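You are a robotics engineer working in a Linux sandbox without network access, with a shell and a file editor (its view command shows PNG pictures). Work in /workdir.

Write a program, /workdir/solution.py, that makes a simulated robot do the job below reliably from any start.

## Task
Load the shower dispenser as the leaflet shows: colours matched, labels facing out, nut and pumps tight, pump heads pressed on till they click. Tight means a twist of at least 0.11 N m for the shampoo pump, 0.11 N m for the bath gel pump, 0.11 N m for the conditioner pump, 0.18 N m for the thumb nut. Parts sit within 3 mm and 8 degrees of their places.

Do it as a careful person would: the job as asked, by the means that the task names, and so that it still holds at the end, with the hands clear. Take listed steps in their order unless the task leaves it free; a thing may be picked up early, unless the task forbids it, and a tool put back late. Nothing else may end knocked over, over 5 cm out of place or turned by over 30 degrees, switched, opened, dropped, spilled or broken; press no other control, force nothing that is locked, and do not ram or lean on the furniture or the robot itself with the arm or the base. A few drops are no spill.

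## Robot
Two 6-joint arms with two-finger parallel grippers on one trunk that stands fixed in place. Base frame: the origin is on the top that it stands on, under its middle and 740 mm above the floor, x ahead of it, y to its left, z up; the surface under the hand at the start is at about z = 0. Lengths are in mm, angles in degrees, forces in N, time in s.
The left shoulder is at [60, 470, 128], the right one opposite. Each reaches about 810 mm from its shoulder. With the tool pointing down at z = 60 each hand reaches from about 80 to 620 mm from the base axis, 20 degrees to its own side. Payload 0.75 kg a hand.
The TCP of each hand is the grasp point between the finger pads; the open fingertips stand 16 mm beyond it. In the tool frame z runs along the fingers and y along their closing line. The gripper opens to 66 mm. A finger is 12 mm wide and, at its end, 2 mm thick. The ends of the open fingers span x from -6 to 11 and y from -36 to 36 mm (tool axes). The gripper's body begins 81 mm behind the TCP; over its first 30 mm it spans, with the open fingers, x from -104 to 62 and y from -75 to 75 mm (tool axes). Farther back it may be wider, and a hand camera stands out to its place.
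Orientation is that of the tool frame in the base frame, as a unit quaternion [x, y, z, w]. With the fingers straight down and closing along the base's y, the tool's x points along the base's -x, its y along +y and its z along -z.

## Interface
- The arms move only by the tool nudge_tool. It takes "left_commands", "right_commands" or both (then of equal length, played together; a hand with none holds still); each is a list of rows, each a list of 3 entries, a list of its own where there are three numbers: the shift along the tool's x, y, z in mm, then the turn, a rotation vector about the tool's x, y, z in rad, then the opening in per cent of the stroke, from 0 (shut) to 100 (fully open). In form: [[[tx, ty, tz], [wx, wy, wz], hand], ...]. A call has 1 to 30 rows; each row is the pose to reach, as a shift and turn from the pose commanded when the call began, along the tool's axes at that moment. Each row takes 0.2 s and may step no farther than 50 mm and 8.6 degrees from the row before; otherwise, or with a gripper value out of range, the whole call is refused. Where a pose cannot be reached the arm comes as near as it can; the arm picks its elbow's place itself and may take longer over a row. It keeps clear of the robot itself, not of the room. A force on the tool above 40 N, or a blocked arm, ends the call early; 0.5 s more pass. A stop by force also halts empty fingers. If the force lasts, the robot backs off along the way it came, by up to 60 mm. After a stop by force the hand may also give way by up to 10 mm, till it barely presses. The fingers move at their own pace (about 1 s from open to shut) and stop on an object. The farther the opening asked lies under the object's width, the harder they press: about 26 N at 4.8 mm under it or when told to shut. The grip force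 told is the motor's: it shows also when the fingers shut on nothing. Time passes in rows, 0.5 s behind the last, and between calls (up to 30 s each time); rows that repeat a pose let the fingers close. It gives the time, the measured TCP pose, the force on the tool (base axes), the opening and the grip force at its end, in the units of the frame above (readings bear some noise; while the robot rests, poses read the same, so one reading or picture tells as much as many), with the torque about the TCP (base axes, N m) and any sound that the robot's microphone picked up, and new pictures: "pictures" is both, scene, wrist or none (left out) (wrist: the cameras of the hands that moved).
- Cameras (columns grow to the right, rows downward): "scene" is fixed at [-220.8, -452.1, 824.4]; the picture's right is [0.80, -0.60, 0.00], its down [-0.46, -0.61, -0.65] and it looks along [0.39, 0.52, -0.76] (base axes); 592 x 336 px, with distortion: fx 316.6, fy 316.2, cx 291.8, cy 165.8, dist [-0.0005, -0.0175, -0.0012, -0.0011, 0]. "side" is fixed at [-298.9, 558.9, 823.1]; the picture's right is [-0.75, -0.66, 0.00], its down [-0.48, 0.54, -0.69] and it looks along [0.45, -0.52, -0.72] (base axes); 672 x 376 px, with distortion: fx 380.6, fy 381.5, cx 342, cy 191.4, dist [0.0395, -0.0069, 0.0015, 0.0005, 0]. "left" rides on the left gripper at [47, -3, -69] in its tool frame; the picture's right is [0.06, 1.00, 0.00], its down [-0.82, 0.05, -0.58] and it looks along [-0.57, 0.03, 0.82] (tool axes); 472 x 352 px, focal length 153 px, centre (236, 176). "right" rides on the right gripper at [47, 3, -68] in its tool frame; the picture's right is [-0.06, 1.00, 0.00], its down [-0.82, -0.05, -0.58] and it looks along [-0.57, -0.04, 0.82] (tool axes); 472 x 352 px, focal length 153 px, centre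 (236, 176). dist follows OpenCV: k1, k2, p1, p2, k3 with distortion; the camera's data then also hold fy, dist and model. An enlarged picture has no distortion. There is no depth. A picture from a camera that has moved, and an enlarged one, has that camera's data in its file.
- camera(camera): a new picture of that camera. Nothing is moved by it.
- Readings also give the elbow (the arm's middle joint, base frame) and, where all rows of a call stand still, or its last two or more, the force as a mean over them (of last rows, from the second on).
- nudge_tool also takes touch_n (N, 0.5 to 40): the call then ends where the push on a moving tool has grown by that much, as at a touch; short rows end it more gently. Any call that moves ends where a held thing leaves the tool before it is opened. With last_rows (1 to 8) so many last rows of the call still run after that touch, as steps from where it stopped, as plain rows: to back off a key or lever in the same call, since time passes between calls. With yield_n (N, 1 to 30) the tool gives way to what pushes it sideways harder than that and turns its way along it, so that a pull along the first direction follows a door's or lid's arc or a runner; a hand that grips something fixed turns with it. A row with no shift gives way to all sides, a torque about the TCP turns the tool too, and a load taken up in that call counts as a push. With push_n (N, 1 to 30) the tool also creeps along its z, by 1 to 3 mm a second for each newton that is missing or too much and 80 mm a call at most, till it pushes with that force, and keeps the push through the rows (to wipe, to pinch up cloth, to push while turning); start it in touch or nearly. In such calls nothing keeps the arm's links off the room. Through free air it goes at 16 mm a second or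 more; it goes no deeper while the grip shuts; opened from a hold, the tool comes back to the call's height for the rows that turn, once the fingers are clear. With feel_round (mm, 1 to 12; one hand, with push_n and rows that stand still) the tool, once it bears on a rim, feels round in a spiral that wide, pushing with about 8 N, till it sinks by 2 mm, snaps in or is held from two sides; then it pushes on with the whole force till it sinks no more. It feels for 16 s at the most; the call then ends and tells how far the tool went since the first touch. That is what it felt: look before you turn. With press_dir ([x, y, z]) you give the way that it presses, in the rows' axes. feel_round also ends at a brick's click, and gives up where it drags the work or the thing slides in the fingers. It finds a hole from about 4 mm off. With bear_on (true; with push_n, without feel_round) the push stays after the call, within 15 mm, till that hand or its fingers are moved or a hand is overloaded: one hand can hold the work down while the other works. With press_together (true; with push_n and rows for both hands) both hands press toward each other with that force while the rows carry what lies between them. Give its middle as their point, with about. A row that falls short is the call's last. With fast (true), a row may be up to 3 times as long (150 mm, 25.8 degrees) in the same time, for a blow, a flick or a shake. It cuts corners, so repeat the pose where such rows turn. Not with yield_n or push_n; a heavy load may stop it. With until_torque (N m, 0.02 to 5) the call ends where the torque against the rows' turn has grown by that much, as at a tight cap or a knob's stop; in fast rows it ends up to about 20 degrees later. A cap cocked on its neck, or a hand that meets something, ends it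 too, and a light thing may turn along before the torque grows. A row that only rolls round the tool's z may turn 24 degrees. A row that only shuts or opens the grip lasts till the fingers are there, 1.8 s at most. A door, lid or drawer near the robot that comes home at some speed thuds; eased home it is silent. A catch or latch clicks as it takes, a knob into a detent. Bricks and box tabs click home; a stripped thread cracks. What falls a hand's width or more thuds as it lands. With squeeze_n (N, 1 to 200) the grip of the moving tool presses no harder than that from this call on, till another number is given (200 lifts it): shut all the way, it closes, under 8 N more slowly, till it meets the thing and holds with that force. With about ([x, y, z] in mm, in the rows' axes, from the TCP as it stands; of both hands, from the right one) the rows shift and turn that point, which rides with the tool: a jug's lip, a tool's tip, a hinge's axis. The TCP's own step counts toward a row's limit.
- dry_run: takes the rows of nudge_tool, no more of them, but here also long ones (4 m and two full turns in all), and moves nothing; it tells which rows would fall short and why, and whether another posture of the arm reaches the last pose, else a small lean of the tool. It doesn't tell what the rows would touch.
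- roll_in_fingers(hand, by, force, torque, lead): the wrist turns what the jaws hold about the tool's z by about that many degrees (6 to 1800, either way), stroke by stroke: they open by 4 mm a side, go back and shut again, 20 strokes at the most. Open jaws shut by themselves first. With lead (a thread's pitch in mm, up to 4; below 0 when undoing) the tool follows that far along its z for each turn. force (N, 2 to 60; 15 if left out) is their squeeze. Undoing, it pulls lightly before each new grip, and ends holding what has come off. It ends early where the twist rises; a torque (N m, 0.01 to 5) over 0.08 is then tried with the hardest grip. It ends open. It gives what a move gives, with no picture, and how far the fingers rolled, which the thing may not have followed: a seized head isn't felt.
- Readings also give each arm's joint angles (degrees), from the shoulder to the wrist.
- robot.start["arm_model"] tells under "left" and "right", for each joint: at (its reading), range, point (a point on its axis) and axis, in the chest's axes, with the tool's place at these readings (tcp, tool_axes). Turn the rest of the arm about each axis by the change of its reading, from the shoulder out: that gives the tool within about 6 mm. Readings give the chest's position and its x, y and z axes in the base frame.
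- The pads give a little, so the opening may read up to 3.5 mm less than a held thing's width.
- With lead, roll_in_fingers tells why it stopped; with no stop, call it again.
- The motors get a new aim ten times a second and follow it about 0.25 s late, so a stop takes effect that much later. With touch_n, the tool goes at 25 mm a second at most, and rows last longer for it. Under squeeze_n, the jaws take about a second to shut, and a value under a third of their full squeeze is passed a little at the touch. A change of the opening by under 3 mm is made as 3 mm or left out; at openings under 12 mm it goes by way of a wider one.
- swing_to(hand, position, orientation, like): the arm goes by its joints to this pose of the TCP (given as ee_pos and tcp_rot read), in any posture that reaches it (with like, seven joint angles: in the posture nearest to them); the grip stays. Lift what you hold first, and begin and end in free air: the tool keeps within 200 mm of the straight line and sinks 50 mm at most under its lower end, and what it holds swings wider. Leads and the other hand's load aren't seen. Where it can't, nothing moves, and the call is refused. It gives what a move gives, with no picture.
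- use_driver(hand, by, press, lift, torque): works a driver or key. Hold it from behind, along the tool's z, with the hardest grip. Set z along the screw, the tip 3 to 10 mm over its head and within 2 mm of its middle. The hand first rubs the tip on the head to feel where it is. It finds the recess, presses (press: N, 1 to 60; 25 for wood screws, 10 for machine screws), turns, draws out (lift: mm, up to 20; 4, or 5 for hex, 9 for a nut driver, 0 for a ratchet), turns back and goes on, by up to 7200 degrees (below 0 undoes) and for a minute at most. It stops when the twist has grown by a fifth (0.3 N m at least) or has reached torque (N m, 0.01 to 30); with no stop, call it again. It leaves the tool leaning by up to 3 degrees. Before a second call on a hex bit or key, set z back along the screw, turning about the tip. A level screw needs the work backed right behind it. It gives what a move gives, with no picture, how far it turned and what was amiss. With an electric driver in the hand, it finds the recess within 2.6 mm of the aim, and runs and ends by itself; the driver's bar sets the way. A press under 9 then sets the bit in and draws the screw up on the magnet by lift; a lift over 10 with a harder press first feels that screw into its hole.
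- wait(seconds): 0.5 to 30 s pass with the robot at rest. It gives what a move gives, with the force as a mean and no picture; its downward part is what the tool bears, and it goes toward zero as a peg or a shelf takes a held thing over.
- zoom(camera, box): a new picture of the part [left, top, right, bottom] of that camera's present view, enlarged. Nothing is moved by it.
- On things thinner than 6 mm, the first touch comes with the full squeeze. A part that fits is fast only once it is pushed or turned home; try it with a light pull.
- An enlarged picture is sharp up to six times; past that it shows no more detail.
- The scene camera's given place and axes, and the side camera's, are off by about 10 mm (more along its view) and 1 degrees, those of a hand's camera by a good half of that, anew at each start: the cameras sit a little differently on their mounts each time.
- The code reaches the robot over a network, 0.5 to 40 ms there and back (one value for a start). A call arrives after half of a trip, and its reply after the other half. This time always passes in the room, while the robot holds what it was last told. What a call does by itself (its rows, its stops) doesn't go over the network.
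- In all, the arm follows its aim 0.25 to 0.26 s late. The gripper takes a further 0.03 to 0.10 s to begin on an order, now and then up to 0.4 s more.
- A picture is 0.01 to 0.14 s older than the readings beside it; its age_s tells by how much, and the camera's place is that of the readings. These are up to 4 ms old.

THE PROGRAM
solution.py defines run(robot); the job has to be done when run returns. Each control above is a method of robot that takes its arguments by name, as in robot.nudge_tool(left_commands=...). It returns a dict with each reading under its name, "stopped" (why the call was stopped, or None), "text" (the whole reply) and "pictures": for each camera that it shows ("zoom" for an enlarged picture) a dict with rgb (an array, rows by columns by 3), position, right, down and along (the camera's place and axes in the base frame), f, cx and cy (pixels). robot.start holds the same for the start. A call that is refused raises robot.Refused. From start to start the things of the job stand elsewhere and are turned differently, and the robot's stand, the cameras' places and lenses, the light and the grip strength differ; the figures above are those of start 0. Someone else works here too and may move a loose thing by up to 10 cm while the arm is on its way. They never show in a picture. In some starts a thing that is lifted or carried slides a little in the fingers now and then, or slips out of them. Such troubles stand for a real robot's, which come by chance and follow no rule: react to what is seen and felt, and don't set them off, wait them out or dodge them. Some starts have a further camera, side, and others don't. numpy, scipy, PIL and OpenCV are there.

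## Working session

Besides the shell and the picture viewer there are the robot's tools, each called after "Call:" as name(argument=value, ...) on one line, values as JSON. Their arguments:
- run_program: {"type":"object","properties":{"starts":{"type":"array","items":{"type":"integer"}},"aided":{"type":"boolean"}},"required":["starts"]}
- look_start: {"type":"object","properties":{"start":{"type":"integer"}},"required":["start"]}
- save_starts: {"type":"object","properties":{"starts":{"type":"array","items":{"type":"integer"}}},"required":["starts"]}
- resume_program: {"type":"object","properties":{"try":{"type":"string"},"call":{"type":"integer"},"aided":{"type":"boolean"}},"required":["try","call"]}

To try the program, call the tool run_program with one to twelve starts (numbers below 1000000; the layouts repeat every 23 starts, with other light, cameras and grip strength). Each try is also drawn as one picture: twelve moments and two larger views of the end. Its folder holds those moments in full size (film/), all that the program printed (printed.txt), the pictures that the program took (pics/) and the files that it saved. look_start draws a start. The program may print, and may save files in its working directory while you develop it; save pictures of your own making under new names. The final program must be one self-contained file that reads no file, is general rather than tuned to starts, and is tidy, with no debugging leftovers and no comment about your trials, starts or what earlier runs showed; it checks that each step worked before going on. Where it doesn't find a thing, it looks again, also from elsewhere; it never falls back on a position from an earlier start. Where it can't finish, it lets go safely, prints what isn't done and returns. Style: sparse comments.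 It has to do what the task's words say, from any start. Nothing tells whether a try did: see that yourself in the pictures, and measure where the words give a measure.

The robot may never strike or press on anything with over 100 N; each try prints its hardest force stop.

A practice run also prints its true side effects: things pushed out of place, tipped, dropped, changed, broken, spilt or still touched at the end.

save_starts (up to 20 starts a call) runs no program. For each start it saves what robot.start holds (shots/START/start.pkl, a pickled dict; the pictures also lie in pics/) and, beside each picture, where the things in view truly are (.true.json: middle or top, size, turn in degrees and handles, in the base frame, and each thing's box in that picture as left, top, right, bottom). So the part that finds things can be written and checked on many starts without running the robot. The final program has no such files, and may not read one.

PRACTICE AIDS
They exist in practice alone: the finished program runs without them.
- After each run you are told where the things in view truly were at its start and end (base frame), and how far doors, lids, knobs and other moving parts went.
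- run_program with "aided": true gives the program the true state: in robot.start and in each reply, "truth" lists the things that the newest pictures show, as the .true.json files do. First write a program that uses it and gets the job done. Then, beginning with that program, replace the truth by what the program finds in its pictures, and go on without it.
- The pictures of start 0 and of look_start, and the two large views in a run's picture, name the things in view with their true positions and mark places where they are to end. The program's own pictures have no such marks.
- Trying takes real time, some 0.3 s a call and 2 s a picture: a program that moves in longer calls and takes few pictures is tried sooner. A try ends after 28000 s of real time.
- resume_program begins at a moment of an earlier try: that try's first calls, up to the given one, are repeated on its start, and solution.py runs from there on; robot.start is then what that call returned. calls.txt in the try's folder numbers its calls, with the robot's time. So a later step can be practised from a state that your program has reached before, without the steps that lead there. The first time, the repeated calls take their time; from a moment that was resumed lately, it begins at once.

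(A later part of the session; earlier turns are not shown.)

```bash
cd /workdir; cat src/job.py
```

```text
from cell import *


# ---------------------------------------------------------------- the job

def fitting(mouth, rest, stages, side, angle, pitch=None, grip=None, twist=None):
    """Heights over the seat where a part meets its mate and where it comes to rest; stops over the mouth; the aim's tolerance."""
    return SimpleNamespace(**locals())


FITTINGS = {
    'bottle': fitting(26.8, 0, (30, 8, 3), 0.9, 1.0),
    'yoke': fitting(20.5, 0, (28, 8, 3), 0.55, 0.4),
    'nut': fitting(10.5, 5.7, (28, 10, 3), 0.7, 1.0, pitch=1, grip=21.0, twist=0.18),
    'pump': fitting(14.3, 9.5, (122, 110, 30, 10, 3), 0.7, 1.0, pitch=3, grip=19.0, twist=0.11),
    'head': fitting(12.2, 4.5, (30, 10, 3), 0.55, 1.0),
}
MATES = {'pump': 'bottle', 'head': 'pump'}
AFFORDABLE = 30


def upright(T, z):
    return pose([*T[:2, 3], z], rz(heading(T)))


def lift(part, T):
    """How far a part at this pose must rise to be clear."""
    return RACK_TOP + 2 if part.sort == 'pump' and lean(T) < 45 else 40


class Job(Cell):
    def mate(self, part):
        return self.parts.get((MATES.get(part.sort), part.tint))

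    def seat(self, part):
        """Where the part belongs, in the base's frame."""
        if part.sort == 'bottle':
            return pose([0, self.pocket[part.tint], FLOOR])
        if part.sort == 'yoke':
            holes = np.array([(0, self.pocket[t]) for t in COLOURS] + [(STUD_X, 0)])
            pegs = np.array([apply(self.parts['bottle', t].fitted, [0, 0, NECK])[:2] for t in COLOURS] + [(STUD_X, 0)])
            A = np.vstack([[[1, 0, -y], [0, 1, x]] for x, y in holes])
            x, y, turn = np.linalg.lstsq(A, (pegs - holes).ravel(), rcond=None)[0]
            return pose([x, y, FLOOR + SHOULDER], rz(turn))
        if part.sort == 'nut':
            return pose([STUD_X, 0, FLOOR + SHOULDER + 5])
        top = NECK if part.sort == 'pump' else STEM.points[:, 2].max()
        return pose(apply(self.mate(part).fitted, [0, 0, top - FITTINGS[part.sort].mouth]))

    def dispenser(self, *but):
        """The base and what is fitted on it."""
        return [self.base] + [t for p in self.things(*but) if getattr(p, 'fitted', None) is not None for t in p.pieces()]

    # ------------------------------------------------------------ planning

    def stance(self, arm, part, T, rise):
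        """The cost of having the hand at this pose: nearness to obstacles and to the ends of its reach."""
        slack = min(arm.slack(T), arm.slack(shifted(T, rise * UP)))
        if slack < 0.5:
            return np.inf
        P = hand_points(round(part.kind.width + 10))
        gaps = np.minimum(self.gaps(apply(T, P), part), self.gaps(apply(shifted(T, 30 * UP), P), part))
        room = gaps[:-1].min()
        return (max(0, 14 - room) / 5) ** 2 + 20 * max(0, 2 - room) + max(0, -gaps[-1]) / 12 + 4 / (1 + slack) + (arm.ik(T)[5] / 1.6) ** 2

    def plan(self, part, start, goal, rise, turns):
        """The cheapest way from one pose of a part to another: its cost, arm, grasp and turn about the part's axis."""
        best, costs = (np.inf,), {}
        for arm, grasp in itertools.product(self.arms, part.kind.grasps):
            cost = ((180 - lean(grasp)) / 14) ** 2
            if cost < best[0]:
                cost += self.stance(arm, part, start @ grasp, lift(part, start))
            for turn in (pose(R=rz(rad(a))) for a in turns) if cost < best[0] else ():
                key = arm.name, (np.round(turn @ grasp, 2) + 0.0).tobytes()
                if key not in costs:
                    costs[key] = self.stance(arm, part, goal @ turn @ grasp, rise)
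                if cost + costs[key] < best[0]:
                    best = cost + costs[key], arm, grasp, turn
        return best

    def plan_to_seat(self, part, start):
        fitting = FITTINGS[part.sort]
        return self.plan(part, start, self.calib.base @ self.seat(part), fitting.mouth + fitting.stages[0], part.kind.turns)

    def relay(self, part):
        """Set a part down on a free spot from which it can go to its seat."""
        spots = [pose([x, y, 0]) for x in range(20, 301, 40) for y in range(-320, 321, 40)]
        around = np.vstack([ring(norm(part.shape.points[:, :2], axis=1).max() + 25, 3), [0, 0, 3]])
        spots = [T for T in spots if self.gaps(apply(T, around), part).min() > 8]
        spots.sort(key=lambda T: norm((T - part.T)[:2, 3]) + 2 * norm((T - self.calib.base)[:2, 3]))
        for spot, yaw in itertools.product(spots[:24:2], rad([0, 45, -45, 90, -90])):
            spot = pose(spot[:3, 3], rz(heading(self.calib.base) + yaw))
            way = self.plan(part, part.T, spot, 40, part.kind.turns)
            if way[0] < AFFORDABLE and self.plan_to_seat(part, spot)[0] < AFFORDABLE:
                self.take(way[1], part, way[2])
                return self.set_down(way[1], spot @ way[3])
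        raise Trouble(f'no hand can bring the {part.name} to its place')

    # ------------------------------------------------------------ picking up

    def inspect(self, part):
        """Look at a loose part from above."""
        arm, yoke = self.nearest(part.T[:3, 3]), part.sort == 'yoke'
        top = apply(part.T, [0, 0, part.shape.points[:, 2].max()])
        self.visit(arm, top, (260 if yoke else 190) * UP)
        self.look(arm, part, spread(6, 5, 7, 5) if yoke else spread(6, 0.5, 0.2, 10), rough=True)
        pic = self.look(arm, part, spread(2, 3, 3, 2) if yoke else spread(2, 0.5, 0.2, 2))
        if yoke:
            spots = np.stack(np.meshgrid(*(c + np.arange(-100, 100, 3.0) for c in part.T[:2, 3]), 14.0), -1).reshape(-1, 3)
            wood = in_view(pic, spots, self.things()) & (pic.sample(pic.mask('wood'), pic.project(spots)[None])[0] > 0.6)
            self.rest = [Patch(spots[wood, :2], 14)]
        if part.sort == 'bottle':
            self.find_label(arm, part)

    def label_signs(self, part, pics):
        """For each face of a bottle: its pose, how much it looks like a label between coloured bands, and how well it was seen."""
        spots = np.array([[(-21, y, z) for y in (-12, -4, 4, 12) for z in zs] for zs in ((48, 65, 84), (30, 34, 97))]).reshape(-1, 3)
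        faces, signs, seen = [part.T @ pose(R=rz(k * np.pi / 2)) for k in range(4)], np.zeros(4), np.zeros(4)
        for (k, T), pic in itertools.product(enumerate(faces), pics):
            P = apply(T, spots)
            way = pic.eye - P.mean(0)
            weight = -T[:3, 0] @ way / norm(way) ** 2 * 300
            free = in_view(pic, P, self.things(part)).reshape(2, -1)
            if weight > 0.2 and free.mean(1).min() > 0.6:
                label, band = np.average(pic.sample(pic.mask(part.tint), pic.project(P)[None]).reshape(2, -1), 1, free)
                signs[k], seen[k] = signs[k] + weight * (band - label), seen[k] + weight
        return faces, signs / (seen + 0.1), seen

    def find_label(self, arm, part):
        """Turn the bottle's frame to the face with the label."""
        pics = part.shots + [arm.snap()]
        for _ in range(4):
            faces, signs, seen = self.label_signs(part, pics)
            if np.sort(signs)[-1] > 0.2 + max(0, np.sort(signs)[-2]):
                part.T = faces[signs.argmax()]
                return
            T = faces[np.argmin(seen - [0.1 * F[:3, 0] @ self.calib.base[:3, 0] for F in faces])]
            self.visit(arm, apply(T, [0, 0, 70]), 190 * UP - 130 * T[:3, 0])
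            self.look(arm, part, spread(2, 0.5, 0.2, 2))
            pics.append(arm.snap(part.corners()))
        raise Lost(f'the label of the {part.name} is not to be seen')

    def take(self, arm, part, grasp):
        """Come down round the part, shut the fingers and lift it clear."""
        width, yoke = part.kind.width, part.sort == 'yoke'
        self.go(arm, shifted(part.T @ grasp, 40 * UP), width + 16)
        for rise in (40 if part.sort == 'bottle' else 28), 6:
            self.look(arm, part, spread(3, 2, 1.5, 2) if yoke else spread(3, 0.5, 0.2, 2))
            goal = shifted(part.T @ grasp, rise * UP)
            arm.must(arm.move(goal, 15))
            arm.settle(goal, side=1.5, height=2.5, angle=2, tries=3)
        self.look(arm, part, spread(1.5, 1.5, 1, 1) if yoke else spread(1.5, 0.5, 0.2, 1))
        goal = part.T @ grasp
        if yoke:
            arm.settle(shifted(goal, 6 * UP), side=0.8, height=2)
            arm.set_opening(width + 6)
            goal = goal @ pose([0, 0, min(0, apply(goal, hand_points(round(width + 6)))[:, 2].min() - part.corners()[:, 2].min() + 1)])
        arm.must(arm.move(goal, 6))
        arm.settle(goal, (0, 0, part.kind.pad), side=0.7, height=0.8, tries=5)
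        arm.set_opening(0)
        if abs(arm.opening - width + 1.5) > 4:
            raise Lost(f'the fingers missed the {part.name}')
        hold = inv(arm.T) @ part.T
        centring = gap(inv(grasp), hold) * [0, 1, 0, 1, 0, len(part.kind.turns) == 1]
        arm.held, arm.hold = part, motion(-centring, np.array([0, 0, part.kind.pad])) @ hold
        arm.hold[1, 3] -= apply(arm.hold @ grasp, [0, 0, part.kind.pad])[1]
        arm.must(arm.move(shifted(arm.T, lift(part, part.T) * UP), 15))
        self.look_in_hand(arm, [arm.snap(part.pieces(arm.T @ arm.hold)[0].corners(), 14)])

    def look_in_hand(self, arm, pics, others=()):
        """Measure how the held part sits in the fingers."""
        part, tool = arm.held, pics[0].tool
        axes = np.kron(np.eye(2), tool[:3, :3])
        pieces, pivot = part.pieces(tool @ arm.hold), apply(tool, [0, 0, part.kind.pad])
        fits = [fit(pieces, pics, axes @ np.diag(np.square([x, 1.0, z, rad(0.5), rad(tip), rad(0.6)])) @ axes.T, pivot, [pics[0].fingers, *others], rough)
                for x, z, tip, rough in ((1, 1, 1, False), (3, 6, 7, True))]
        found = max(fits, key=lambda f: f.share + 0.06 * (f is fits[0]))
        if found.share < 0.45 or arm.opening < part.kind.width - 6:
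            raise Lost(f'the {part.name} has slipped')
        arm.hold = inv(tool) @ found.move @ tool @ arm.hold

    # ------------------------------------------------------------ putting in place

    def home(self, arm):
        """Look at the held part and the dispenser together; gives the tool's pose with the part on its seat."""
        part, mate, group = arm.held, self.mate(arm.held), self.dispenser()
        mouth = apply(self.calib.base @ self.seat(part), FITTINGS[part.sort].mouth * UP)
        held = Thing(part.shape, arm.T @ arm.hold)
        pics = [arm.snap(np.vstack([t.corners() for t in group])), arm.snap(part.pieces(held.T)[0].corners())]
        if part.sort != 'yoke':
            pics.append(arm.snap(mouth + ring(26, 0, n=8)))
        self.look_in_hand(arm, pics[1:] if part.sort != 'yoke' else pics, [mate.at(arm.drift @ mate.T)] if part.sort == 'pump' else [])
        held.T = pics[0].tool @ arm.hold
        cov = 3 * self.calib.doubt(pics[0], mouth, base=True) + spread(1, 1.5, 0.4, 0.3)
        found = fit([t.at(arm.drift @ t.T) for t in group], pics[::2], cov, mouth, [pics[0].fingers, held])
        if found.share < 0.45:
            raise Trouble(f'the place for the {part.name} is not to be made out')
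        arm.drift = found.move @ arm.drift
        if mate:
            T, others = arm.drift @ mate.T, [t.at(arm.drift @ t.T) for t in self.dispenser(mate)]
            found = fit(mate.pieces(T), pics[2:], spread(0.4, 0.02, 0.02, 0.5), mouth, [pics[0].fingers, held] + others)
            if found.share > 0.6:
                mate.fitted = inv(arm.drift @ self.calib.base) @ found.move @ T
        return arm.drift @ self.calib.base @ self.seat(part) @ arm.turn @ inv(arm.hold)

    def line_up(self, arm, stages):
        """Bring the held part to just above its mouth; gives the tool's pose with the part on its seat."""
        fitting, home = FITTINGS[arm.held.sort], self.home(arm)
        for stage in stages + stages[-1:] * 3:
            rise, tip, last = (fitting.mouth + stage) * UP, arm.hold[:3, 3], stage == stages[-1]
            if abs(arm.miss(shifted(home, rise), tip)[2]) > 3:
                arm.must(arm.move(shifted(home, rise), 12))
            arm.settle(shifted(home, rise), tip, *((0.8 * fitting.side, 1.2, fitting.angle) if last else (1.2, 2.5, 2 * fitting.angle)))
            home = self.home(arm)
            miss = arm.miss(shifted(home, rise), tip)
            if last and norm(miss[:2]) < fitting.side and deg(norm(miss[3:])) < 1.5 * fitting.angle:
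                break
        return home

    def slide_in(self, arm, home):
        """Lower the held part through its mouth till it rests; False if it catches on the way."""
        fitting = FITTINGS[arm.held.sort]
        for rise in np.linspace(fitting.mouth, fitting.rest - 1.5, 3 + int((fitting.mouth - fitting.rest) / 9))[1:]:
            arm.must(arm.move(shifted(home, rise * UP), 4))
            height = -arm.miss(home, arm.hold[:3, 3])[2]
            self.note(arm.held, rise, height)
            if height > max(rise + 4.5, fitting.rest + 3):
                return False
        return True

    def bring(self, part):
        """Fetch a part and lower it onto its mate; gives the arm and the tool's pose with the part on its seat."""
        self.locate(part)
        self.inspect(part)
        if self.plan_to_seat(part, part.T)[0] > AFFORDABLE:
            self.relay(part)
            self.inspect(part)
        cost, *way = self.plan_to_seat(part, part.T)
        if cost > 2 * AFFORDABLE:
            raise Trouble(f'no hand can bring the {part.name} to its place')
        (arm, grasp, arm.turn), fitting = way, FITTINGS[part.sort]
        self.take(arm, part, grasp)
        self.go(arm, shifted(self.calib.base @ self.seat(part) @ arm.turn @ inv(arm.hold), (fitting.mouth + fitting.stages[0]) * UP))
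        arm.drift, arm.heard, stages = pose(), '', fitting.stages[1:]
        for _ in range(4):
            home = self.line_up(arm, stages)
            if self.slide_in(arm, home):
                return arm, home
            arm.must(arm.move(shifted(home, (fitting.mouth + 8) * UP), 6))
            stages = stages[-1:]
        raise Trouble(f'the {part.name} does not go in')

    def let_go(self, arm, rise=45):
        part = arm.held
        arm.rest_at(arm.T)
        arm.set_opening(part.kind.width + 8)
        part.T, part.shots, arm.held = arm.T @ arm.hold, [], None
        arm.must(arm.move(shifted(arm.T, rise * UP), 15))

    def set_down(self, arm, T):
        """Stand the held part at this pose on the table, or hang it in the rack."""
        part = arm.held
        self.go(arm, shifted(T @ inv(arm.hold), lift(part, T) * UP))
        self.look_in_hand(arm, [arm.snap(part.pieces(arm.T @ arm.hold)[0].corners(), 14)])
        for rise in lift(part, T), 5:
            goal = shifted(T @ inv(arm.hold), rise * UP)
            arm.must(arm.move(goal, 12))
            arm.settle(goal, arm.hold[:3, 3], 1.0, 2.0, 1.5, 4)
        arm.move(shifted(goal, -7 * UP), 3)
        self.let_go(arm)
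        part.T = T

    # ------------------------------------------------------------ checking

    def view(self, arm, part):
        """A close picture of a part on the dispenser, with its camera placed by the rest of the dispenser."""
        group, pivot = self.dispenser(part), apply(part.T, part.kind.shape.points.mean(0))
        pics = [arm.snap(np.vstack([t.corners() for t in group])), arm.snap(part.pieces()[0].corners(), 10)]
        found = fit(group, pics, 3 * self.calib.doubt(pics[0], pivot, base=True), pivot, [pics[0].fingers, part])
        arm.drift = found.move if found.share > 0.45 else pose()
        pics[1].T, pics[1].fingers.T = inv(arm.drift) @ pics[1].T, inv(arm.drift) @ pics[1].fingers.T
        return pics[1]

    def check(self, arm, part, rise=0.0):
        """Measure a part from above and from the front, and note it as fitted if it is on its seat."""
        seat = shifted(self.seat(part), rise * UP)
        part.fitted, part.T = None, self.calib.base @ seat
        part.shots = [self.view(arm, part)]
        self.visit(arm, apply(part.T, [0, 0, part.kind.shape.points[:, 2].mean()]), self.calib.base[:3, :3] @ [-105, 0, 150])
        part.shots.append(self.view(arm, part))
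        others = self.dispenser(part)
        found = fit(part.pieces(), part.shots, spread(1, 2, 1, 0.1 if len(part.kind.turns) > 1 else 2), None, others)
        part.T = found.move @ part.T
        fitted = inv(self.calib.base) @ part.T
        miss = gap(fitted, seat)
        self.note(part, found.share, miss[:3], deg(miss[3:]))
        if found.share < 0.45 or norm(miss[:2]) > 2.6 or abs(miss[2]) > 2.2 or deg(norm(miss[3:])) > 6:
            raise Lost(f'the {part.name} is not on its seat')
        if part.sort == 'bottle':
            _, signs, seen = self.label_signs(part, part.shots)
            self.note(part, signs, seen)
            if seen[0] and signs[0] < 0.05:
                raise Trouble(f'the label of the {part.name} does not face out')
        part.fitted = upright(fitted, seat[2, 3])

    # ------------------------------------------------------------ screwing and pressing

    def stroke_start(self, arm, part, grip, angle):
        """Open, wind the wrist to the angle and take the part afresh."""
        arm.set_opening(part.kind.width + 8)
        arm.reset_aim()
        arm.must(arm.rest_at(grip) and arm.roll(angle))
        arm.set_opening(0)
        if abs(arm.opening - part.kind.width + 1) > 3:
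            raise Lost(f'the fingers missed the {part.name}')

    def screw(self, part):
        """Turn a part that sits on its thread till it is tight."""
        thread = FITTINGS[part.sort]
        full = 360 * thread.rest / thread.pitch

        def grip(arm, frame=pose()):
            p = apply(frame @ self.calib.base @ self.seat(part), (thread.grip + thread.rest * max(0, 1 - part.turned / full)) * UP)
            return pose(p, frame[:3, :3] @ down(arm.bearing(p)))

        arm = min(self.arms, key=lambda a: self.stance(a, part, grip(a), 45) - 0.2 * (a is self.active))
        for rise in 45, 12:
            self.go(arm, shifted(grip(arm), rise * UP), part.kind.width + 10)
            self.view(arm, part)
        arm.settle(shifted(grip(arm, arm.drift), 12 * UP), side=1, height=2, tries=4)
        arm.must(arm.move(grip(arm, arm.drift), 6))
        arm.settle(grip(arm, arm.drift), side=0.6, angle=1)
        stalls, jams = 0, 0
        while stalls < 3:
            if part.turned > full + 1200:
                raise Lost(f'the {part.name} does not take its thread')
            self.stroke_start(arm, part, grip(arm, arm.drift), -150)
            start = arm.rolled
            arm.rest_at(shifted(grip(arm, arm.drift), -(2 + thread.pitch / 2) * UP))
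            went = arm.roll(150, 20, until_torque=0.13)
            progress = arm.rolled - start
            part.turned += progress * (progress > 20)
            stalls = 0 if went else stalls + 1 if progress < 20 else 1
            self.note(part, progress, part.turned)
            if went:
                arm.rest_at(grip(arm, arm.drift))
            elif stalls == 3 and part.turned < 0.95 * full and jams < 3:
                self.stroke_start(arm, part, grip(arm, arm.drift), 0)
                arm.roll(-60, 10)
                part.turned, stalls, jams = part.turned + arm.rolled, 0, jams + 1
        self.stroke_start(arm, part, grip(arm, arm.drift), 0)
        twists = [0.0]
        for angle in range(3, 31, 3):
            arm.roll(angle)
            twists.append(arm.twist)
            self.note(part, angle)
            if np.mean(twists[-2:]) > 1.5 * thread.twist + 0.1:
                break
        arm.set_opening(part.kind.width + 8)
        arm.must(arm.move(shifted(arm.T, 45 * UP), 15))
        if max(np.convolve(twists, [0.5, 0.5])) < thread.twist + 0.06:
            raise Trouble(f'the {part.name} is not tight')
        return arm

    def press(self, arm, home):
        """Push the held head down, harder and harder, till it clicks."""
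        q, tip = arm.ik(shifted(home, UP)), arm.hold[:3, 3]
        for force in range(3, 28, 3):
            clicked = 'snap' in arm.heard
            arm.send([arm.lean_on(q, -force * UP, tip)] * 2)
            self.note(arm.held, force, -arm.miss(home, tip)[2])
            if clicked:
                break
        return 'snap' in arm.heard

    # ------------------------------------------------------------ the steps

    def load(self, part):
        fitting = FITTINGS[part.sort]
        if part.fitted is None:
            arm, home = self.bring(part)
            clicked = part.sort != 'head' or self.press(arm, home)
            self.let_go(arm, 70 if part.sort in ('bottle', 'yoke') else 45)
            if not clicked:
                raise Trouble(f'the {part.name} did not click')
            part.turned = 0.0
            self.check(arm, part, fitting.rest if fitting.pitch else 0)
        if fitting.pitch:
            self.check(self.screw(part), part)

    def recover(self, part, trouble):
        """Get the hand free after a mishap."""
        arm = self.active
        if arm is None:
            return
        if arm.held and arm.set_opening(0) is not None and arm.opening > part.kind.width - 6:
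            arm.move(shifted(arm.T, 40 * UP), 15)
            return self.set_down(arm, part.T)
        if arm.held:
            part.T = upright(arm.T @ arm.hold, 0)
        arm.held = None
        arm.set_opening(max(arm.opening, part.kind.width + 8))
        arm.move(arm.raised(arm.T, arm.T[2, 3] + 45), 15)
        if isinstance(trouble, Lost):
            part.lose()

    def do(self, part):
        for _ in range(6):
            try:
                return self.load(part)
            except Trouble as trouble:
                print(f'{trouble}; trying again')
                self.recover(part, trouble)
        raise Trouble(f'the {part.name} could not be fitted')

    def steps(self):
        """The parts in the leaflet's order; of a kind, the one that goes farthest first."""
        order = []
        for sort in FITTINGS:
            parts = [p for p in self.parts.values() if p.sort == sort]
            arm = self.nearest(np.mean([p.T[:3, 3] for p in parts if p.T is not None] or [np.zeros(3)], 0))
            order += sorted(parts, key=lambda p: -norm(apply(self.calib.base, [0, self.pocket.get(p.tint, 0), 0]) - arm.shoulder))
        return order

    def note(self, *a):
        pass
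```

```bash
cd /workdir; cat src/arm.py src/cell.py
```

```text
from shapes import *


# ---------------------------------------------------------------- arms

UPPER, FORE, HAND, STROKE = np.array([59.55, 0, 300]), 300.0, 199.8, 66.0
LOWEST, HIGHEST = rad([-171, -100, 28, -100, 12, -171]), rad([171, 66, 172, 100, 122, 171])
FRICTION = rad([0.11, 0.7, 0.48, 0.12, 0.14, 0.17])
GIVE = rad([0.5, 0.25, 0.27, 0.5, 0.47, 0.5]) / 1000


class Trouble(Exception):
    pass


def down(yaw, tilt=(0, 0)):
    """Fingers down; tilt is a turn about the tool's x and y."""
    return rz(yaw) @ ry(np.pi) @ rot([tilt[0], tilt[1], 0])


class Arm:
    """Joint readings plus their offsets are q; aim is what the motors were last told."""

    def __init__(self, robot, name):
        self.robot, self.name = robot, name
        self.side = 1 if name == 'left' else -1
        self.shoulder = np.array([60.0, 470.0 * self.side, 128.0])
        s = self.side
        self.mount = self.given_mount = pose([46.6, -3.0 * s, -68.6], Rotation.from_matrix(
            [[0.0597 * s, -0.8165, -0.5743], [0.9982, 0.0488 * s, 0.0345 * s], [0, -0.5752, 0.818]]).as_matrix())
        self.offset, self.grip, self.lost = np.zeros(6), 100.0, True
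        self.held, self.hold, self.turn, self.drift, self.heard = None, pose(), pose(), pose(), ''
        self.table, self.lens = (0.07, 0.19, 4.9), Picture(robot.start['pictures'][name])
        self.read(robot.start)
        self.aim = self.motors.copy()

    def chain(self, q):
        s = -self.side
        R1 = rz(s * q[0])
        R2, R3 = R1 @ ry(q[1]), R1 @ ry(q[1] + q[2])
        R4 = R3 @ rz(s * q[3])
        R6 = R4 @ ry(q[4]) @ rz(s * q[5])
        elbow = self.shoulder + R2 @ UPPER
        wrist = elbow + R3[:, 2] * FORE
        axes = np.array([[0, 0, s], R1[:, 1], R1[:, 1], s * R3[:, 2], R4[:, 1], s * R6[:, 2]])
        return pose(wrist + R6[:, 2] * HAND, R6), axes, np.array([self.shoulder] * 2 + [elbow] + [wrist] * 3)

    def fk(self, q):
        return self.chain(q)[0]

    def jacobian(self, q, point=(0, 0, 0)):
        T, axes, pivots = self.chain(q)
        return np.vstack([np.cross(axes, apply(T, point) - pivots).T, axes.T])

    def ik(self, T):
        s, w = -self.side, T[:3, 3] - T[:3, 2] * HAND - self.shoulder
        a, r, upper, kink = np.arctan2(w[1], w[0]), norm(w[:2]), norm(UPPER), np.arctan2(UPPER[0], UPPER[2])
        bend = np.arccos(np.clip((w @ w - upper ** 2 - FORE ** 2) / (2 * upper * FORE), -1, 1))
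        q2 = np.arctan2(r, w[2]) - np.arctan2(FORE * np.sin(bend), upper + FORE * np.cos(bend)) - kink
        M = (rz(a) @ ry(q2 + bend + kink)).T @ T[:3, :3]
        return np.array([s * a, q2, bend + kink, s * np.arctan2(M[1, 2], M[0, 2]),
                         np.arccos(np.clip(M[2, 2], -1, 1)), s * np.arctan2(M[2, 1], -M[2, 0])])

    def slack(self, T):
        """Degrees by which the joints stay within their working range at this pose."""
        q = self.ik(T)
        return deg(min((q - LOWEST).min(), (HIGHEST - q).min()))

    def sag(self, q):
        T, axes, pivots = self.chain(q)
        levers = np.cross(pivots[3] + 110 * T[:3, 2] - pivots, [0, 0, -1.0])
        return (levers * axes).sum(1) * rad([0, 1.95, 1.55, 3.0, 2.0, 0]) / 1000

    def read(self, reply):
        n = self.name
        q = rad(np.delete(reply[n + '_joint angles'], 2))
        miss = gap(pose(reply[n + '_ee_pos'], Rotation.from_quat(reply[n + '_tcp_rot']).as_matrix()), self.fk(q))
        J, w = self.jacobian(q), 1 / np.square([0.06] * 3 + [rad(0.05)] * 3)
        self.motors = q + np.linalg.solve((J.T * w) @ J + np.eye(6) / rad(0.04) ** 2, (J.T * w) @ miss)
        self.opening, self.squeeze, self.reply = reply[n + '_opening'], reply[n + '_gripper_force'], reply
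        self.heard += str(reply.get('heard') or '')

    @property
    def q(self):
        return self.motors + self.offset

    @property
    def T(self):
        return self.fk(self.q)

    def strain(self):
        """How far each joint is held off its rest."""
        return self.motors - self.sag(self.motors) - self.aim

    def send(self, aims, grip=None, **options):
        """Play motor aims, one a row. A stop leaves the true aim unknown."""
        self.grip = self.grip if grip is None else float(np.clip(grip, 0, 100))
        for k in range(0, len(aims), 30):
            start, rows = inv(self.fk(self.aim)), []
            for q in aims[k:k + 30]:
                D = start @ self.fk(q)
                rows.append([D[:3, 3].round(3).tolist(), rotvec(D[:3, :3]).round(6).tolist(), self.grip])
            self.read(self.robot.nudge_tool(**{self.name + '_commands': rows}, **options))
            self.aim = np.array(q)
            if self.reply['stopped'] or 'out of reach' in self.reply['text']:
                self.lose_aim()
                return False
        return True

    def must(self, went):
        if not went:
            raise Trouble(f"the {self.name} arm was stopped: {self.reply['stopped'] or 'out of reach'}")

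    def set_opening(self, opening):
        return self.send([self.aim], 100 * opening / STROKE)

    def lose_aim(self):
        self.aim, self.lost = self.motors - self.sag(self.motors), True

    def reset_aim(self):
        """In free air: give the motors an absolute aim where the arm stands."""
        if self.lost:
            self.aim = self.motors - self.sag(self.motors)
            T = self.fk(self.aim)
            self.read(self.robot.swing_to(hand=self.name, position=T[:3, 3].round(2).tolist(), like=np.insert(deg(self.aim), 2, 0).tolist(),
                                          orientation=Rotation.from_matrix(T[:3, :3]).as_quat().round(6).tolist()))
            self.lost = False

    def rows_to(self, start, aim, step):
        A, B = self.fk(start), self.fk(aim)
        n = max(1, int(np.ceil(norm(B[:3, 3] - A[:3, 3]) / step)), int(np.ceil(deg(norm(rotvec(A[:3, :3].T @ B[:3, :3]))) / 8.2)))
        return [start + (aim - start) * (k + 1) / n for k in range(n)]

    def follow(self, path, step=40.0, grip=None, **options):
        """Go through joint postures that lie close together, leading each joint by its friction."""
        aims, last, lead = [self.aim], self.q, -self.strain()
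        for q in path:
            lead = np.clip(lead + 2 * (q - last), -FRICTION, FRICTION)
            aims += self.rows_to(aims[-1], q - self.offset - self.sag(q) + lead, step + 8)
            last = q
        return self.send(aims[1:], grip, **options)

    def line(self, goal, step=40.0, start=None):
        """Postures along the straight way to a pose."""
        A = self.T if start is None else start
        d = gap(goal, A)
        n = max(1, int(np.ceil(norm(d[:3]) / step)), int(np.ceil(deg(norm(d[3:])) / 7)))
        return [self.ik(pose(A[:3, 3] + d[:3] * k / n, rot(d[3:] * k / n) @ A[:3, :3])) for k in range(1, n + 1)]

    def move(self, goal, step=40.0, grip=None, **options):
        return self.follow(self.line(goal, step), step, grip, **options)

    def polar(self, T):
        """Bearing, radius and height of the wrist, then the tool's yaw against that bearing and its tilt."""
        w = T[:3, 3] - T[:3, 2] * HAND - self.shoulder
        bearing = np.arctan2(w[1], w[0])
        x, y, z, s = Rotation.from_matrix(down(bearing).T @ T[:3, :3]).as_quat(canonical=True)
        yaw = -2 * np.arctan2(z, s)
        return np.array([bearing, norm(w[:2]), w[2], yaw, *rotvec(down(bearing + yaw).T @ T[:3, :3])[:2]])

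    def unpolar(self, v):
        R = down(v[0] + v[3], v[4:])
        return pose(self.shoulder + rz(v[0]) @ [v[1], 0, v[2]] + R[:, 2] * HAND, R)

    def arc(self, goal, start=None, step=42.0):
        """Postures along a sweep round the shoulder."""
        a, b = self.polar(self.T if start is None else start), self.polar(goal)
        T = [self.unpolar(v) for v in np.linspace(a, b, 7)]
        d = np.array([gap(A, B) for A, B in zip(T, T[1:])])
        n = max(1, int(np.ceil(6 * max(norm(d[:, :3], axis=1).max() / step, deg(norm(d[:, 3:], axis=1).max()) / 7.5))))
        return [self.ik(self.unpolar(v)) for v in np.linspace(a, b, n + 1)[1:]]

    def bearing(self, p):
        return np.arctan2(p[1] - self.shoulder[1], p[0] - self.shoulder[0])

    def raised(self, T, z):
        """The pose lifted to at least that height, and drawn in as far as it must be to reach it."""
        T = shifted(T, [0, 0, max(0, z - T[2, 3])])
        for _ in range(30):
            if self.ik(T)[2] > LOWEST[2]:
                break
            T = shifted(T, rz(self.bearing(T[:3, 3])) @ [-8, 0, 0])
        return T

    def lean_on(self, q, force, point=(0, 0, 0)):
        """The motors' aim that pushes with this force (base axes) at posture q."""
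        torque = self.jacobian(q, point)[:3].T @ force
        return q - self.offset - self.sag(q) + GIVE * torque + FRICTION * np.tanh(torque / 300)

    def rest_at(self, T):
        """Aim the motors, without any lead, at the place and axis of this pose; the last joint stays."""
        q = self.ik(T)
        return self.send(self.rows_to(self.aim, np.r_[(q - self.offset - self.sag(q))[:5], self.aim[5]], 10))

    def roll(self, angle, step=22.0, **options):
        """Turn the last joint alone to this angle; clockwise from above counts up."""
        aim = np.r_[self.aim[:5], -self.side * rad(angle)]
        return self.send(np.linspace(self.aim, aim, 2 + int(deg(abs(aim - self.aim)[5]) / step))[1:], **options)

    @property
    def rolled(self):
        return -self.side * deg(self.motors[5])

    @property
    def twist(self):
        return self.reply[self.name + '_torque'][2]

    def miss(self, goal, point=(0, 0, 0)):
        return gap(goal @ pose(point), self.T @ pose(point))

    def correct(self, goal, point=(0, 0, 0), scale=(0.3, 0.8, 0.7), rows=1):
        """One fine step; scale is the error that counts sideways, in height and in angle."""
        J, e = self.jacobian(self.q, point), self.miss(goal, point)
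        w = 1 / np.square([scale[0], scale[0], scale[1]] + [rad(scale[2])] * 3)
        strain, best = self.strain(), None
        for use in np.ndindex(2, 2, 2, 2, 2, 2):
            k = np.flatnonzero(use)
            dq = np.zeros(6)
            dq[k] = np.linalg.solve((J[:, k].T * w) @ J[:, k] + 1e-6 * np.eye(len(k)), (J[:, k].T * w) @ e)
            scatter = rad(0.07) + 0.12 * np.maximum(FRICTION + np.sign(dq) * strain, 0)
            cost = w @ (e - J @ dq) ** 2 + w @ (J[:, k] ** 2 @ scatter[k] ** 2)
            if best is None or cost < best[0]:
                best = cost, dq
        dq = self.want = best[1]
        lead = np.where(dq == 0, np.clip(-strain, -0.6 * FRICTION, 0.6 * FRICTION),
                        np.sign(dq) * np.clip(-strain * np.sign(dq), 0.9 * FRICTION, 2.2 * FRICTION))
        aim = self.motors + dq - self.sag(self.motors + dq) + lead
        return self.send([self.aim + (aim - self.aim) * (k + 1) / rows for k in range(rows)])

    def settle(self, goal, point=(0, 0, 0), side=0.6, height=1.0, angle=1.2, tries=8):
        for _ in range(tries):
            e = self.miss(goal, point)
            if norm(e[:2]) < side and abs(e[2]) < height and deg(norm(e[3:])) < angle:
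                return True
            if not self.correct(goal, point, (side, height, angle), 1 + int(norm(e[:3]) / 15 + deg(norm(e[3:])) / 5)):
                break
        return False

    def snap(self, P=None, pad=6):
        """A picture of this hand's camera, enlarged round the points if there are any."""
        if P is None:
            return self.picture(self.robot.camera(camera=self.name)['pictures'][self.name])
        self.lens.T, size = self.T @ self.mount, np.array([self.lens.w, self.lens.h])
        uv = np.clip(self.lens.project(P), 0, size)
        half = np.clip((np.ptp(uv, axis=0) / 2 + pad) / size, 1 / 12, 0.5).max() * size
        middle = np.clip((uv.min(0) + uv.max(0)) / 2, half, size - half)
        box = np.clip([middle - half, middle + half], 0, size).ravel().round(2).tolist()
        return self.picture(self.robot.zoom(camera=self.name, box=box)['pictures']['zoom'])

    def picture(self, data):
        pic = Picture(data, self.table)
        pic.arm, pic.motors, pic.opening = self, self.ik(pic.T @ inv(self.given_mount)), self.opening
        return self.place_picture(pic)

    def place_picture(self, pic):
        """Set the camera's place by the corrected joints and mount."""
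        pic.tool = self.fk(pic.motors + self.offset)
        pic.T, pic.fingers = pic.tool @ self.mount, Thing(finger_shape(pic.opening), pic.tool, 'black')
        return pic
from find import *


# ---------------------------------------------------------------- the work place

COLOURS = {'green': 'shampoo', 'orange': 'bath gel', 'pink': 'conditioner'}
UP, ROUND = np.array([0, 0, 1.0]), list(range(0, 360, 15))
TILTS = (0, -10, 10, -20, 20, -27, 27, -33, 33)
LOOKOUTS = (150, 70, 0), (60, 180, 70), (80, 300, 0), (280, 330, 0), (250, 160, -70)


def kind(shape, width, grips, yaws, pad, level=0.0, white=None, tilts=TILTS, turns=(0,), beside=2.4):
    """grips: points that the pads take, pad mm beyond the TCP; turns: the turns that make no difference."""
    solids = shape.solids + (white.solids if white else [])
    return SimpleNamespace(shape=shape, white=white, whole=Shape(solids, holes=shape.holes), skin=skin(solids, 10), width=width, level=level, turns=turns, grasps=[
        pose(p, down(rad(yaw), (0, rad(tilt)))) @ pose([-beside, 0, -pad]) for p in grips for yaw in yaws for tilt in tilts], pad=pad)


KINDS = {
    'bottle': kind(BOTTLE, 42, [(0, 0, 88)], (90, 270), 8),
    'yoke': kind(YOKE, 40, [(0, y, 2) for y in (-31, 31)], (90, 270), 14, 8, tilts=TILTS[:5]),
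    'nut': kind(NUT, 26.4, [(0, 0, 10)], ROUND, 8, tilts=TILTS[:5], turns=ROUND),
    'pump': kind(COLLAR, 30.4, [(0, 0, 10.5)], ROUND, 9, RACK_TOP, STEM, turns=ROUND),
    'head': kind(HEAD, 25.2, [(0, 0, 17)], [a for a in ROUND if abs((a + 90) % 180 - 90) <= 30], 7),
}


class Part(Thing):
    def __init__(self, sort, tint):
        self.sort, self.kind, self.fitted, self.shots, self.last, self.turned = sort, KINDS[sort], None, [], None, 0.0
        super().__init__(self.kind.whole, None, tint)
        self.name = f"{COLOURS.get(tint, '')} {sort}".strip()

    def lose(self):
        self.last, self.T, self.fitted = self.last if self.T is None else self.T[:3, 3] * [1, 1, 0], None, None

    def pieces(self, T=None):
        T = self.T if T is None else T
        return [Thing(self.kind.shape, T, self.tint)] + ([Thing(self.kind.white, T)] if self.kind.white else [])


class Patch:
    """A low obstacle, known by the spots of the table that it covers."""

    def __init__(self, spots, height):
        self.spots, self.height = np.vstack([spots, [1e4, 1e4]]), height

    def distance(self, P):
        return np.maximum(cKDTree(self.spots).query(P[:, :2])[0] - 1, P[:, 2] - self.height).min()


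class Lost(Trouble):
    """A part is not where it was thought to be."""


class Cell:
    """What stands where, and moving and looking among it."""

    def __init__(self, robot):
        self.robot, self.arms = robot, [Arm(robot, 'left'), Arm(robot, 'right')]
        self.calib = Calibration(self.arms)
        self.parts = {(sort, tint): Part(sort, tint) for sort, tints in (
            ('bottle', COLOURS), ('pump', COLOURS), ('yoke', ['black']), ('head', COLOURS), ('nut', ['brass'])) for tint in tints}
        self.fixed, self.rest, self.active, self.shots = [Thing(STAND, pose())], [], None, []

    @property
    def base(self):
        return Thing(BASE, self.calib.base)

    def things(self, *but):
        """All that is known to stand about, except for the given parts."""
        for p in self.parts.values():
            if p.fitted is not None:
                p.T = self.calib.base @ p.fitted
        held = [a.held for a in self.arms]
        return self.fixed + [self.base] + [p for p in self.parts.values() if p.T is not None and p not in but and p not in held]

    def nearest(self, p):
        return min(self.arms, key=lambda arm: norm(arm.shoulder - p))

    def gaps(self, P, *but):
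        """Distance of the points from each obstacle; the last is the space behind the base, where the leaflet stands."""
        return np.array([t.distance(P) for t in self.things(*but) + self.rest + [Thing(BEHIND, self.calib.base)]])

    def go(self, arm, goal, opening=None):
        """Move over everything that is in the way."""
        if self.active not in (None, arm):
            self.park(self.active)
        self.active = arm
        arm.reset_aim()
        P = hand_points(round(max(arm.opening, opening or 0)))
        if arm.held:
            P = np.vstack([P, apply(arm.hold, arm.held.kind.skin)])
        need = np.minimum(np.minimum(self.gaps(apply(arm.T, P)), self.gaps(apply(goal, P))) - 3, 14)
        far = norm((goal - arm.T)[:2, 3]) > 50
        lowest = NECK + 12 - min(apply(T, P)[:, 2].min() - T[2, 3] for T in (arm.T, goal)) if far else 0
        for z in [lowest] + [z for z in range(90, 361, 30) if z > lowest]:
            stops = [arm.T, arm.raised(arm.T, z), arm.raised(goal, z), goal]
            path = [q for A, B in zip(stops, stops[1:]) if norm(A - B) > 1e-6 for q in arm.arc(B, A)]
            fine = [a + (b - a) * u for a, b in zip([arm.q] + path, path) for u in (0.5, 1)]
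            if all(arm.slack(arm.fk(q)) > -3 and (self.gaps(apply(arm.fk(q), P)) > need).all() for q in fine):
                break
        else:
            raise Trouble('there is no free way')
        if path:
            arm.must(arm.follow(path, grip=opening and 100 * opening / STROKE))

    def park(self, arm):
        self.active = None
        self.go(arm, pose([290, 450 * arm.side, 320], down(0)))
        self.active = None

    def visit(self, arm, target, offset):
        """Bring the hand's camera near target + offset, with the target in its free view."""
        options = []
        for pull, yaw, tilt in itertools.product(range(0, 300, 25), rad(np.arange(-150, 151, 30)), rad([-30, -15, 0, 15])):
            eye = target + offset + rz(arm.bearing(target)) @ [-pull, 0, 0]
            R = down(arm.bearing(eye) + yaw, (0, tilt))
            x, y, z = R.T @ (target - eye)
            cost = (np.arctan2(-x, z) - 0.12) ** 2 / 0.03 + np.arctan2(y, z) ** 2 / 0.2 + (yaw / 2) ** 2 + (tilt / 0.5) ** 2 + pull / 25
            options.append((cost, pose(eye - R @ arm.mount[:3, 3], R)))
        for _, T in sorted(options, key=lambda o: o[0]):
            if arm.slack(T) > 2 and self.gaps(apply(T, hand_points(STROKE)))[:-1].min() > 15:
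                return self.go(arm, T, STROKE)
        raise Trouble('there is no place to look from')

    def tour(self, arm):
        """Go round the lookouts and give a picture from each."""
        for x, y, yaw in LOOKOUTS:
            p = np.array([x, y * arm.side, 320])
            self.go(arm, pose(p, down(arm.bearing(p) + rad(yaw) * arm.side)), STROKE)
            yield arm.snap()

    def calibrate(self, arm):
        shots, close, seen = [], [], False
        for pic in self.tour(arm):
            shots.append(pic)
            arm.table = table_colour([p.rgb for p in shots])
            if len(shots) in (1, 4):
                self.calib.see_fingers(arm.snap(np.array([apply(arm.T, [2, y, 8]) for y in (-42, 42)]), 14))
            seen = self.see_base(arm, close) or seen if seen else self.calib.find_base(arm.place_picture(pic))
        if not seen:
            raise Trouble('the base is not to be seen')
        for offset in (-110, 0, 265), (0, 0, 275), (70, 0, 275):
            self.visit(arm, apply(self.calib.base, [15, 0, 25]), self.calib.base[:3, :3] @ offset)
            shots.append(arm.snap())
            self.see_base(arm, close)
        for pic in shots + close:
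            pic.table, pic.masks = arm.table, {}
        self.shots += shots
        return close

    def see_base(self, arm, kept=None):
        pic = arm.snap(self.base.corners(), 8)
        good = self.calib.see_base(pic, [t for t in self.things() if t.shape is not BASE])
        if good and kept is not None:
            kept.append(pic)
        return good

    def survey(self):
        for arm in self.arms:
            arm.reset_aim()
            arm.must(arm.follow(arm.arc(arm.raised(arm.T, 300))))
            arm.must(arm.follow(arm.arc(pose([290, 450 * arm.side, 320], down(0)))))
        self.read_tags([pic for arm in self.arms for pic in self.calibrate(arm)])
        for pic in self.shots:
            pic.arm.place_picture(pic)
        for part in self.parts.values():
            self.spot(part, self.shots)
        pumps = np.array([p.T[:3, 3] for p in self.parts.values() if p.sort == 'pump' and p.T is not None])
        if len(pumps) > 1:
            along = np.linalg.svd(pumps - pumps.mean(0))[2][0]
            self.fixed.append(Thing(RACK, pose([*pumps.mean(0)[:2], 0], rz(np.arctan2(along[0], -along[1]))), 'wood'))

    def read_tags(self, pics):
        """Which pocket has which colour on its tag."""
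        spots = np.array([[(-28, y + dy, z) for dy in (-15, -8, 0, 8, 15) for z in (17, 28)] for y in (PITCH, 0, -PITCH)])
        hues = np.zeros((3, 2))
        for pic in pics:
            pic.arm.place_picture(pic)
            P, eye = apply(self.calib.base, spots), apply(inv(self.calib.base), pic.eye)
            if in_view(pic, P.reshape(-1, 3)).all():
                hue = np.median(pic.sample(np.dstack(pic.chroma()[:2]), pic.project(P)), 1)
                hues += (hue - hue.mean(0)) * max(0, (-28 - eye[0]) / norm(eye)) ** 2
        usual = {'green': (-0.27, 0.15), 'orange': (0.42, 0.15), 'pink': (0.49, -0.05)}
        order = max(itertools.permutations(COLOURS), key=lambda tints: (hues * [usual[t] for t in tints]).sum())
        if not hues.any():
            raise Trouble('the colour tags are not to be seen')
        self.pocket = dict(zip(order, (PITCH, 0, -PITCH)))

    def spot(self, part, pics):
        T, score = detect(part.pieces()[0], [pose([0, 0, part.kind.level])], pics, self.things(part))
        part.T, part.shots = T if score > 0.18 else None, list(pics)
        return part.T is not None

    def locate(self, part):
        """Search for a missing part, first round where it was last and then everywhere."""
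        if part.T is not None:
            return
        pics, arms = [], self.arms
        if part.last is not None:
            arms = sorted(arms, key=lambda arm: norm(arm.shoulder - part.last))
            for offset in (0, 0, 320), (-100, 40, 290), (90, -40, 290):
                self.visit(arms[0], part.last, np.array(offset))
                pics.append(arms[0].snap())
            if self.spot(part, pics):
                return
        for arm in arms:
            pics += self.tour(arm)
            if self.spot(part, pics):
                return
        raise Trouble(f'the {part.name} is not to be found')

    def look(self, arm, part, cov, rough=False):
        """Measure a part afresh, given how far off it may be."""
        pivot = apply(part.T, part.kind.shape.points.mean(0))
        pic = arm.snap(part.pieces()[0].corners(), 10 if rough else 5)
        others = [pic.fingers] + [t for t in self.things(part) if norm(t.T[:2, 3] - pivot[:2]) < 220]
        cov = cov + self.calib.doubt(pic, pivot)
        found = fit(part.pieces(), [pic], cov, pivot, others, rough)
        T = found.move @ part.T
        if found.share < 0.5 or (contrast(part.pieces(T)[0], pic, others[1:]) or 0) < 0.15:
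            raise Lost(f'the {part.name} is not where it was')
        part.T = T
        return pic
```

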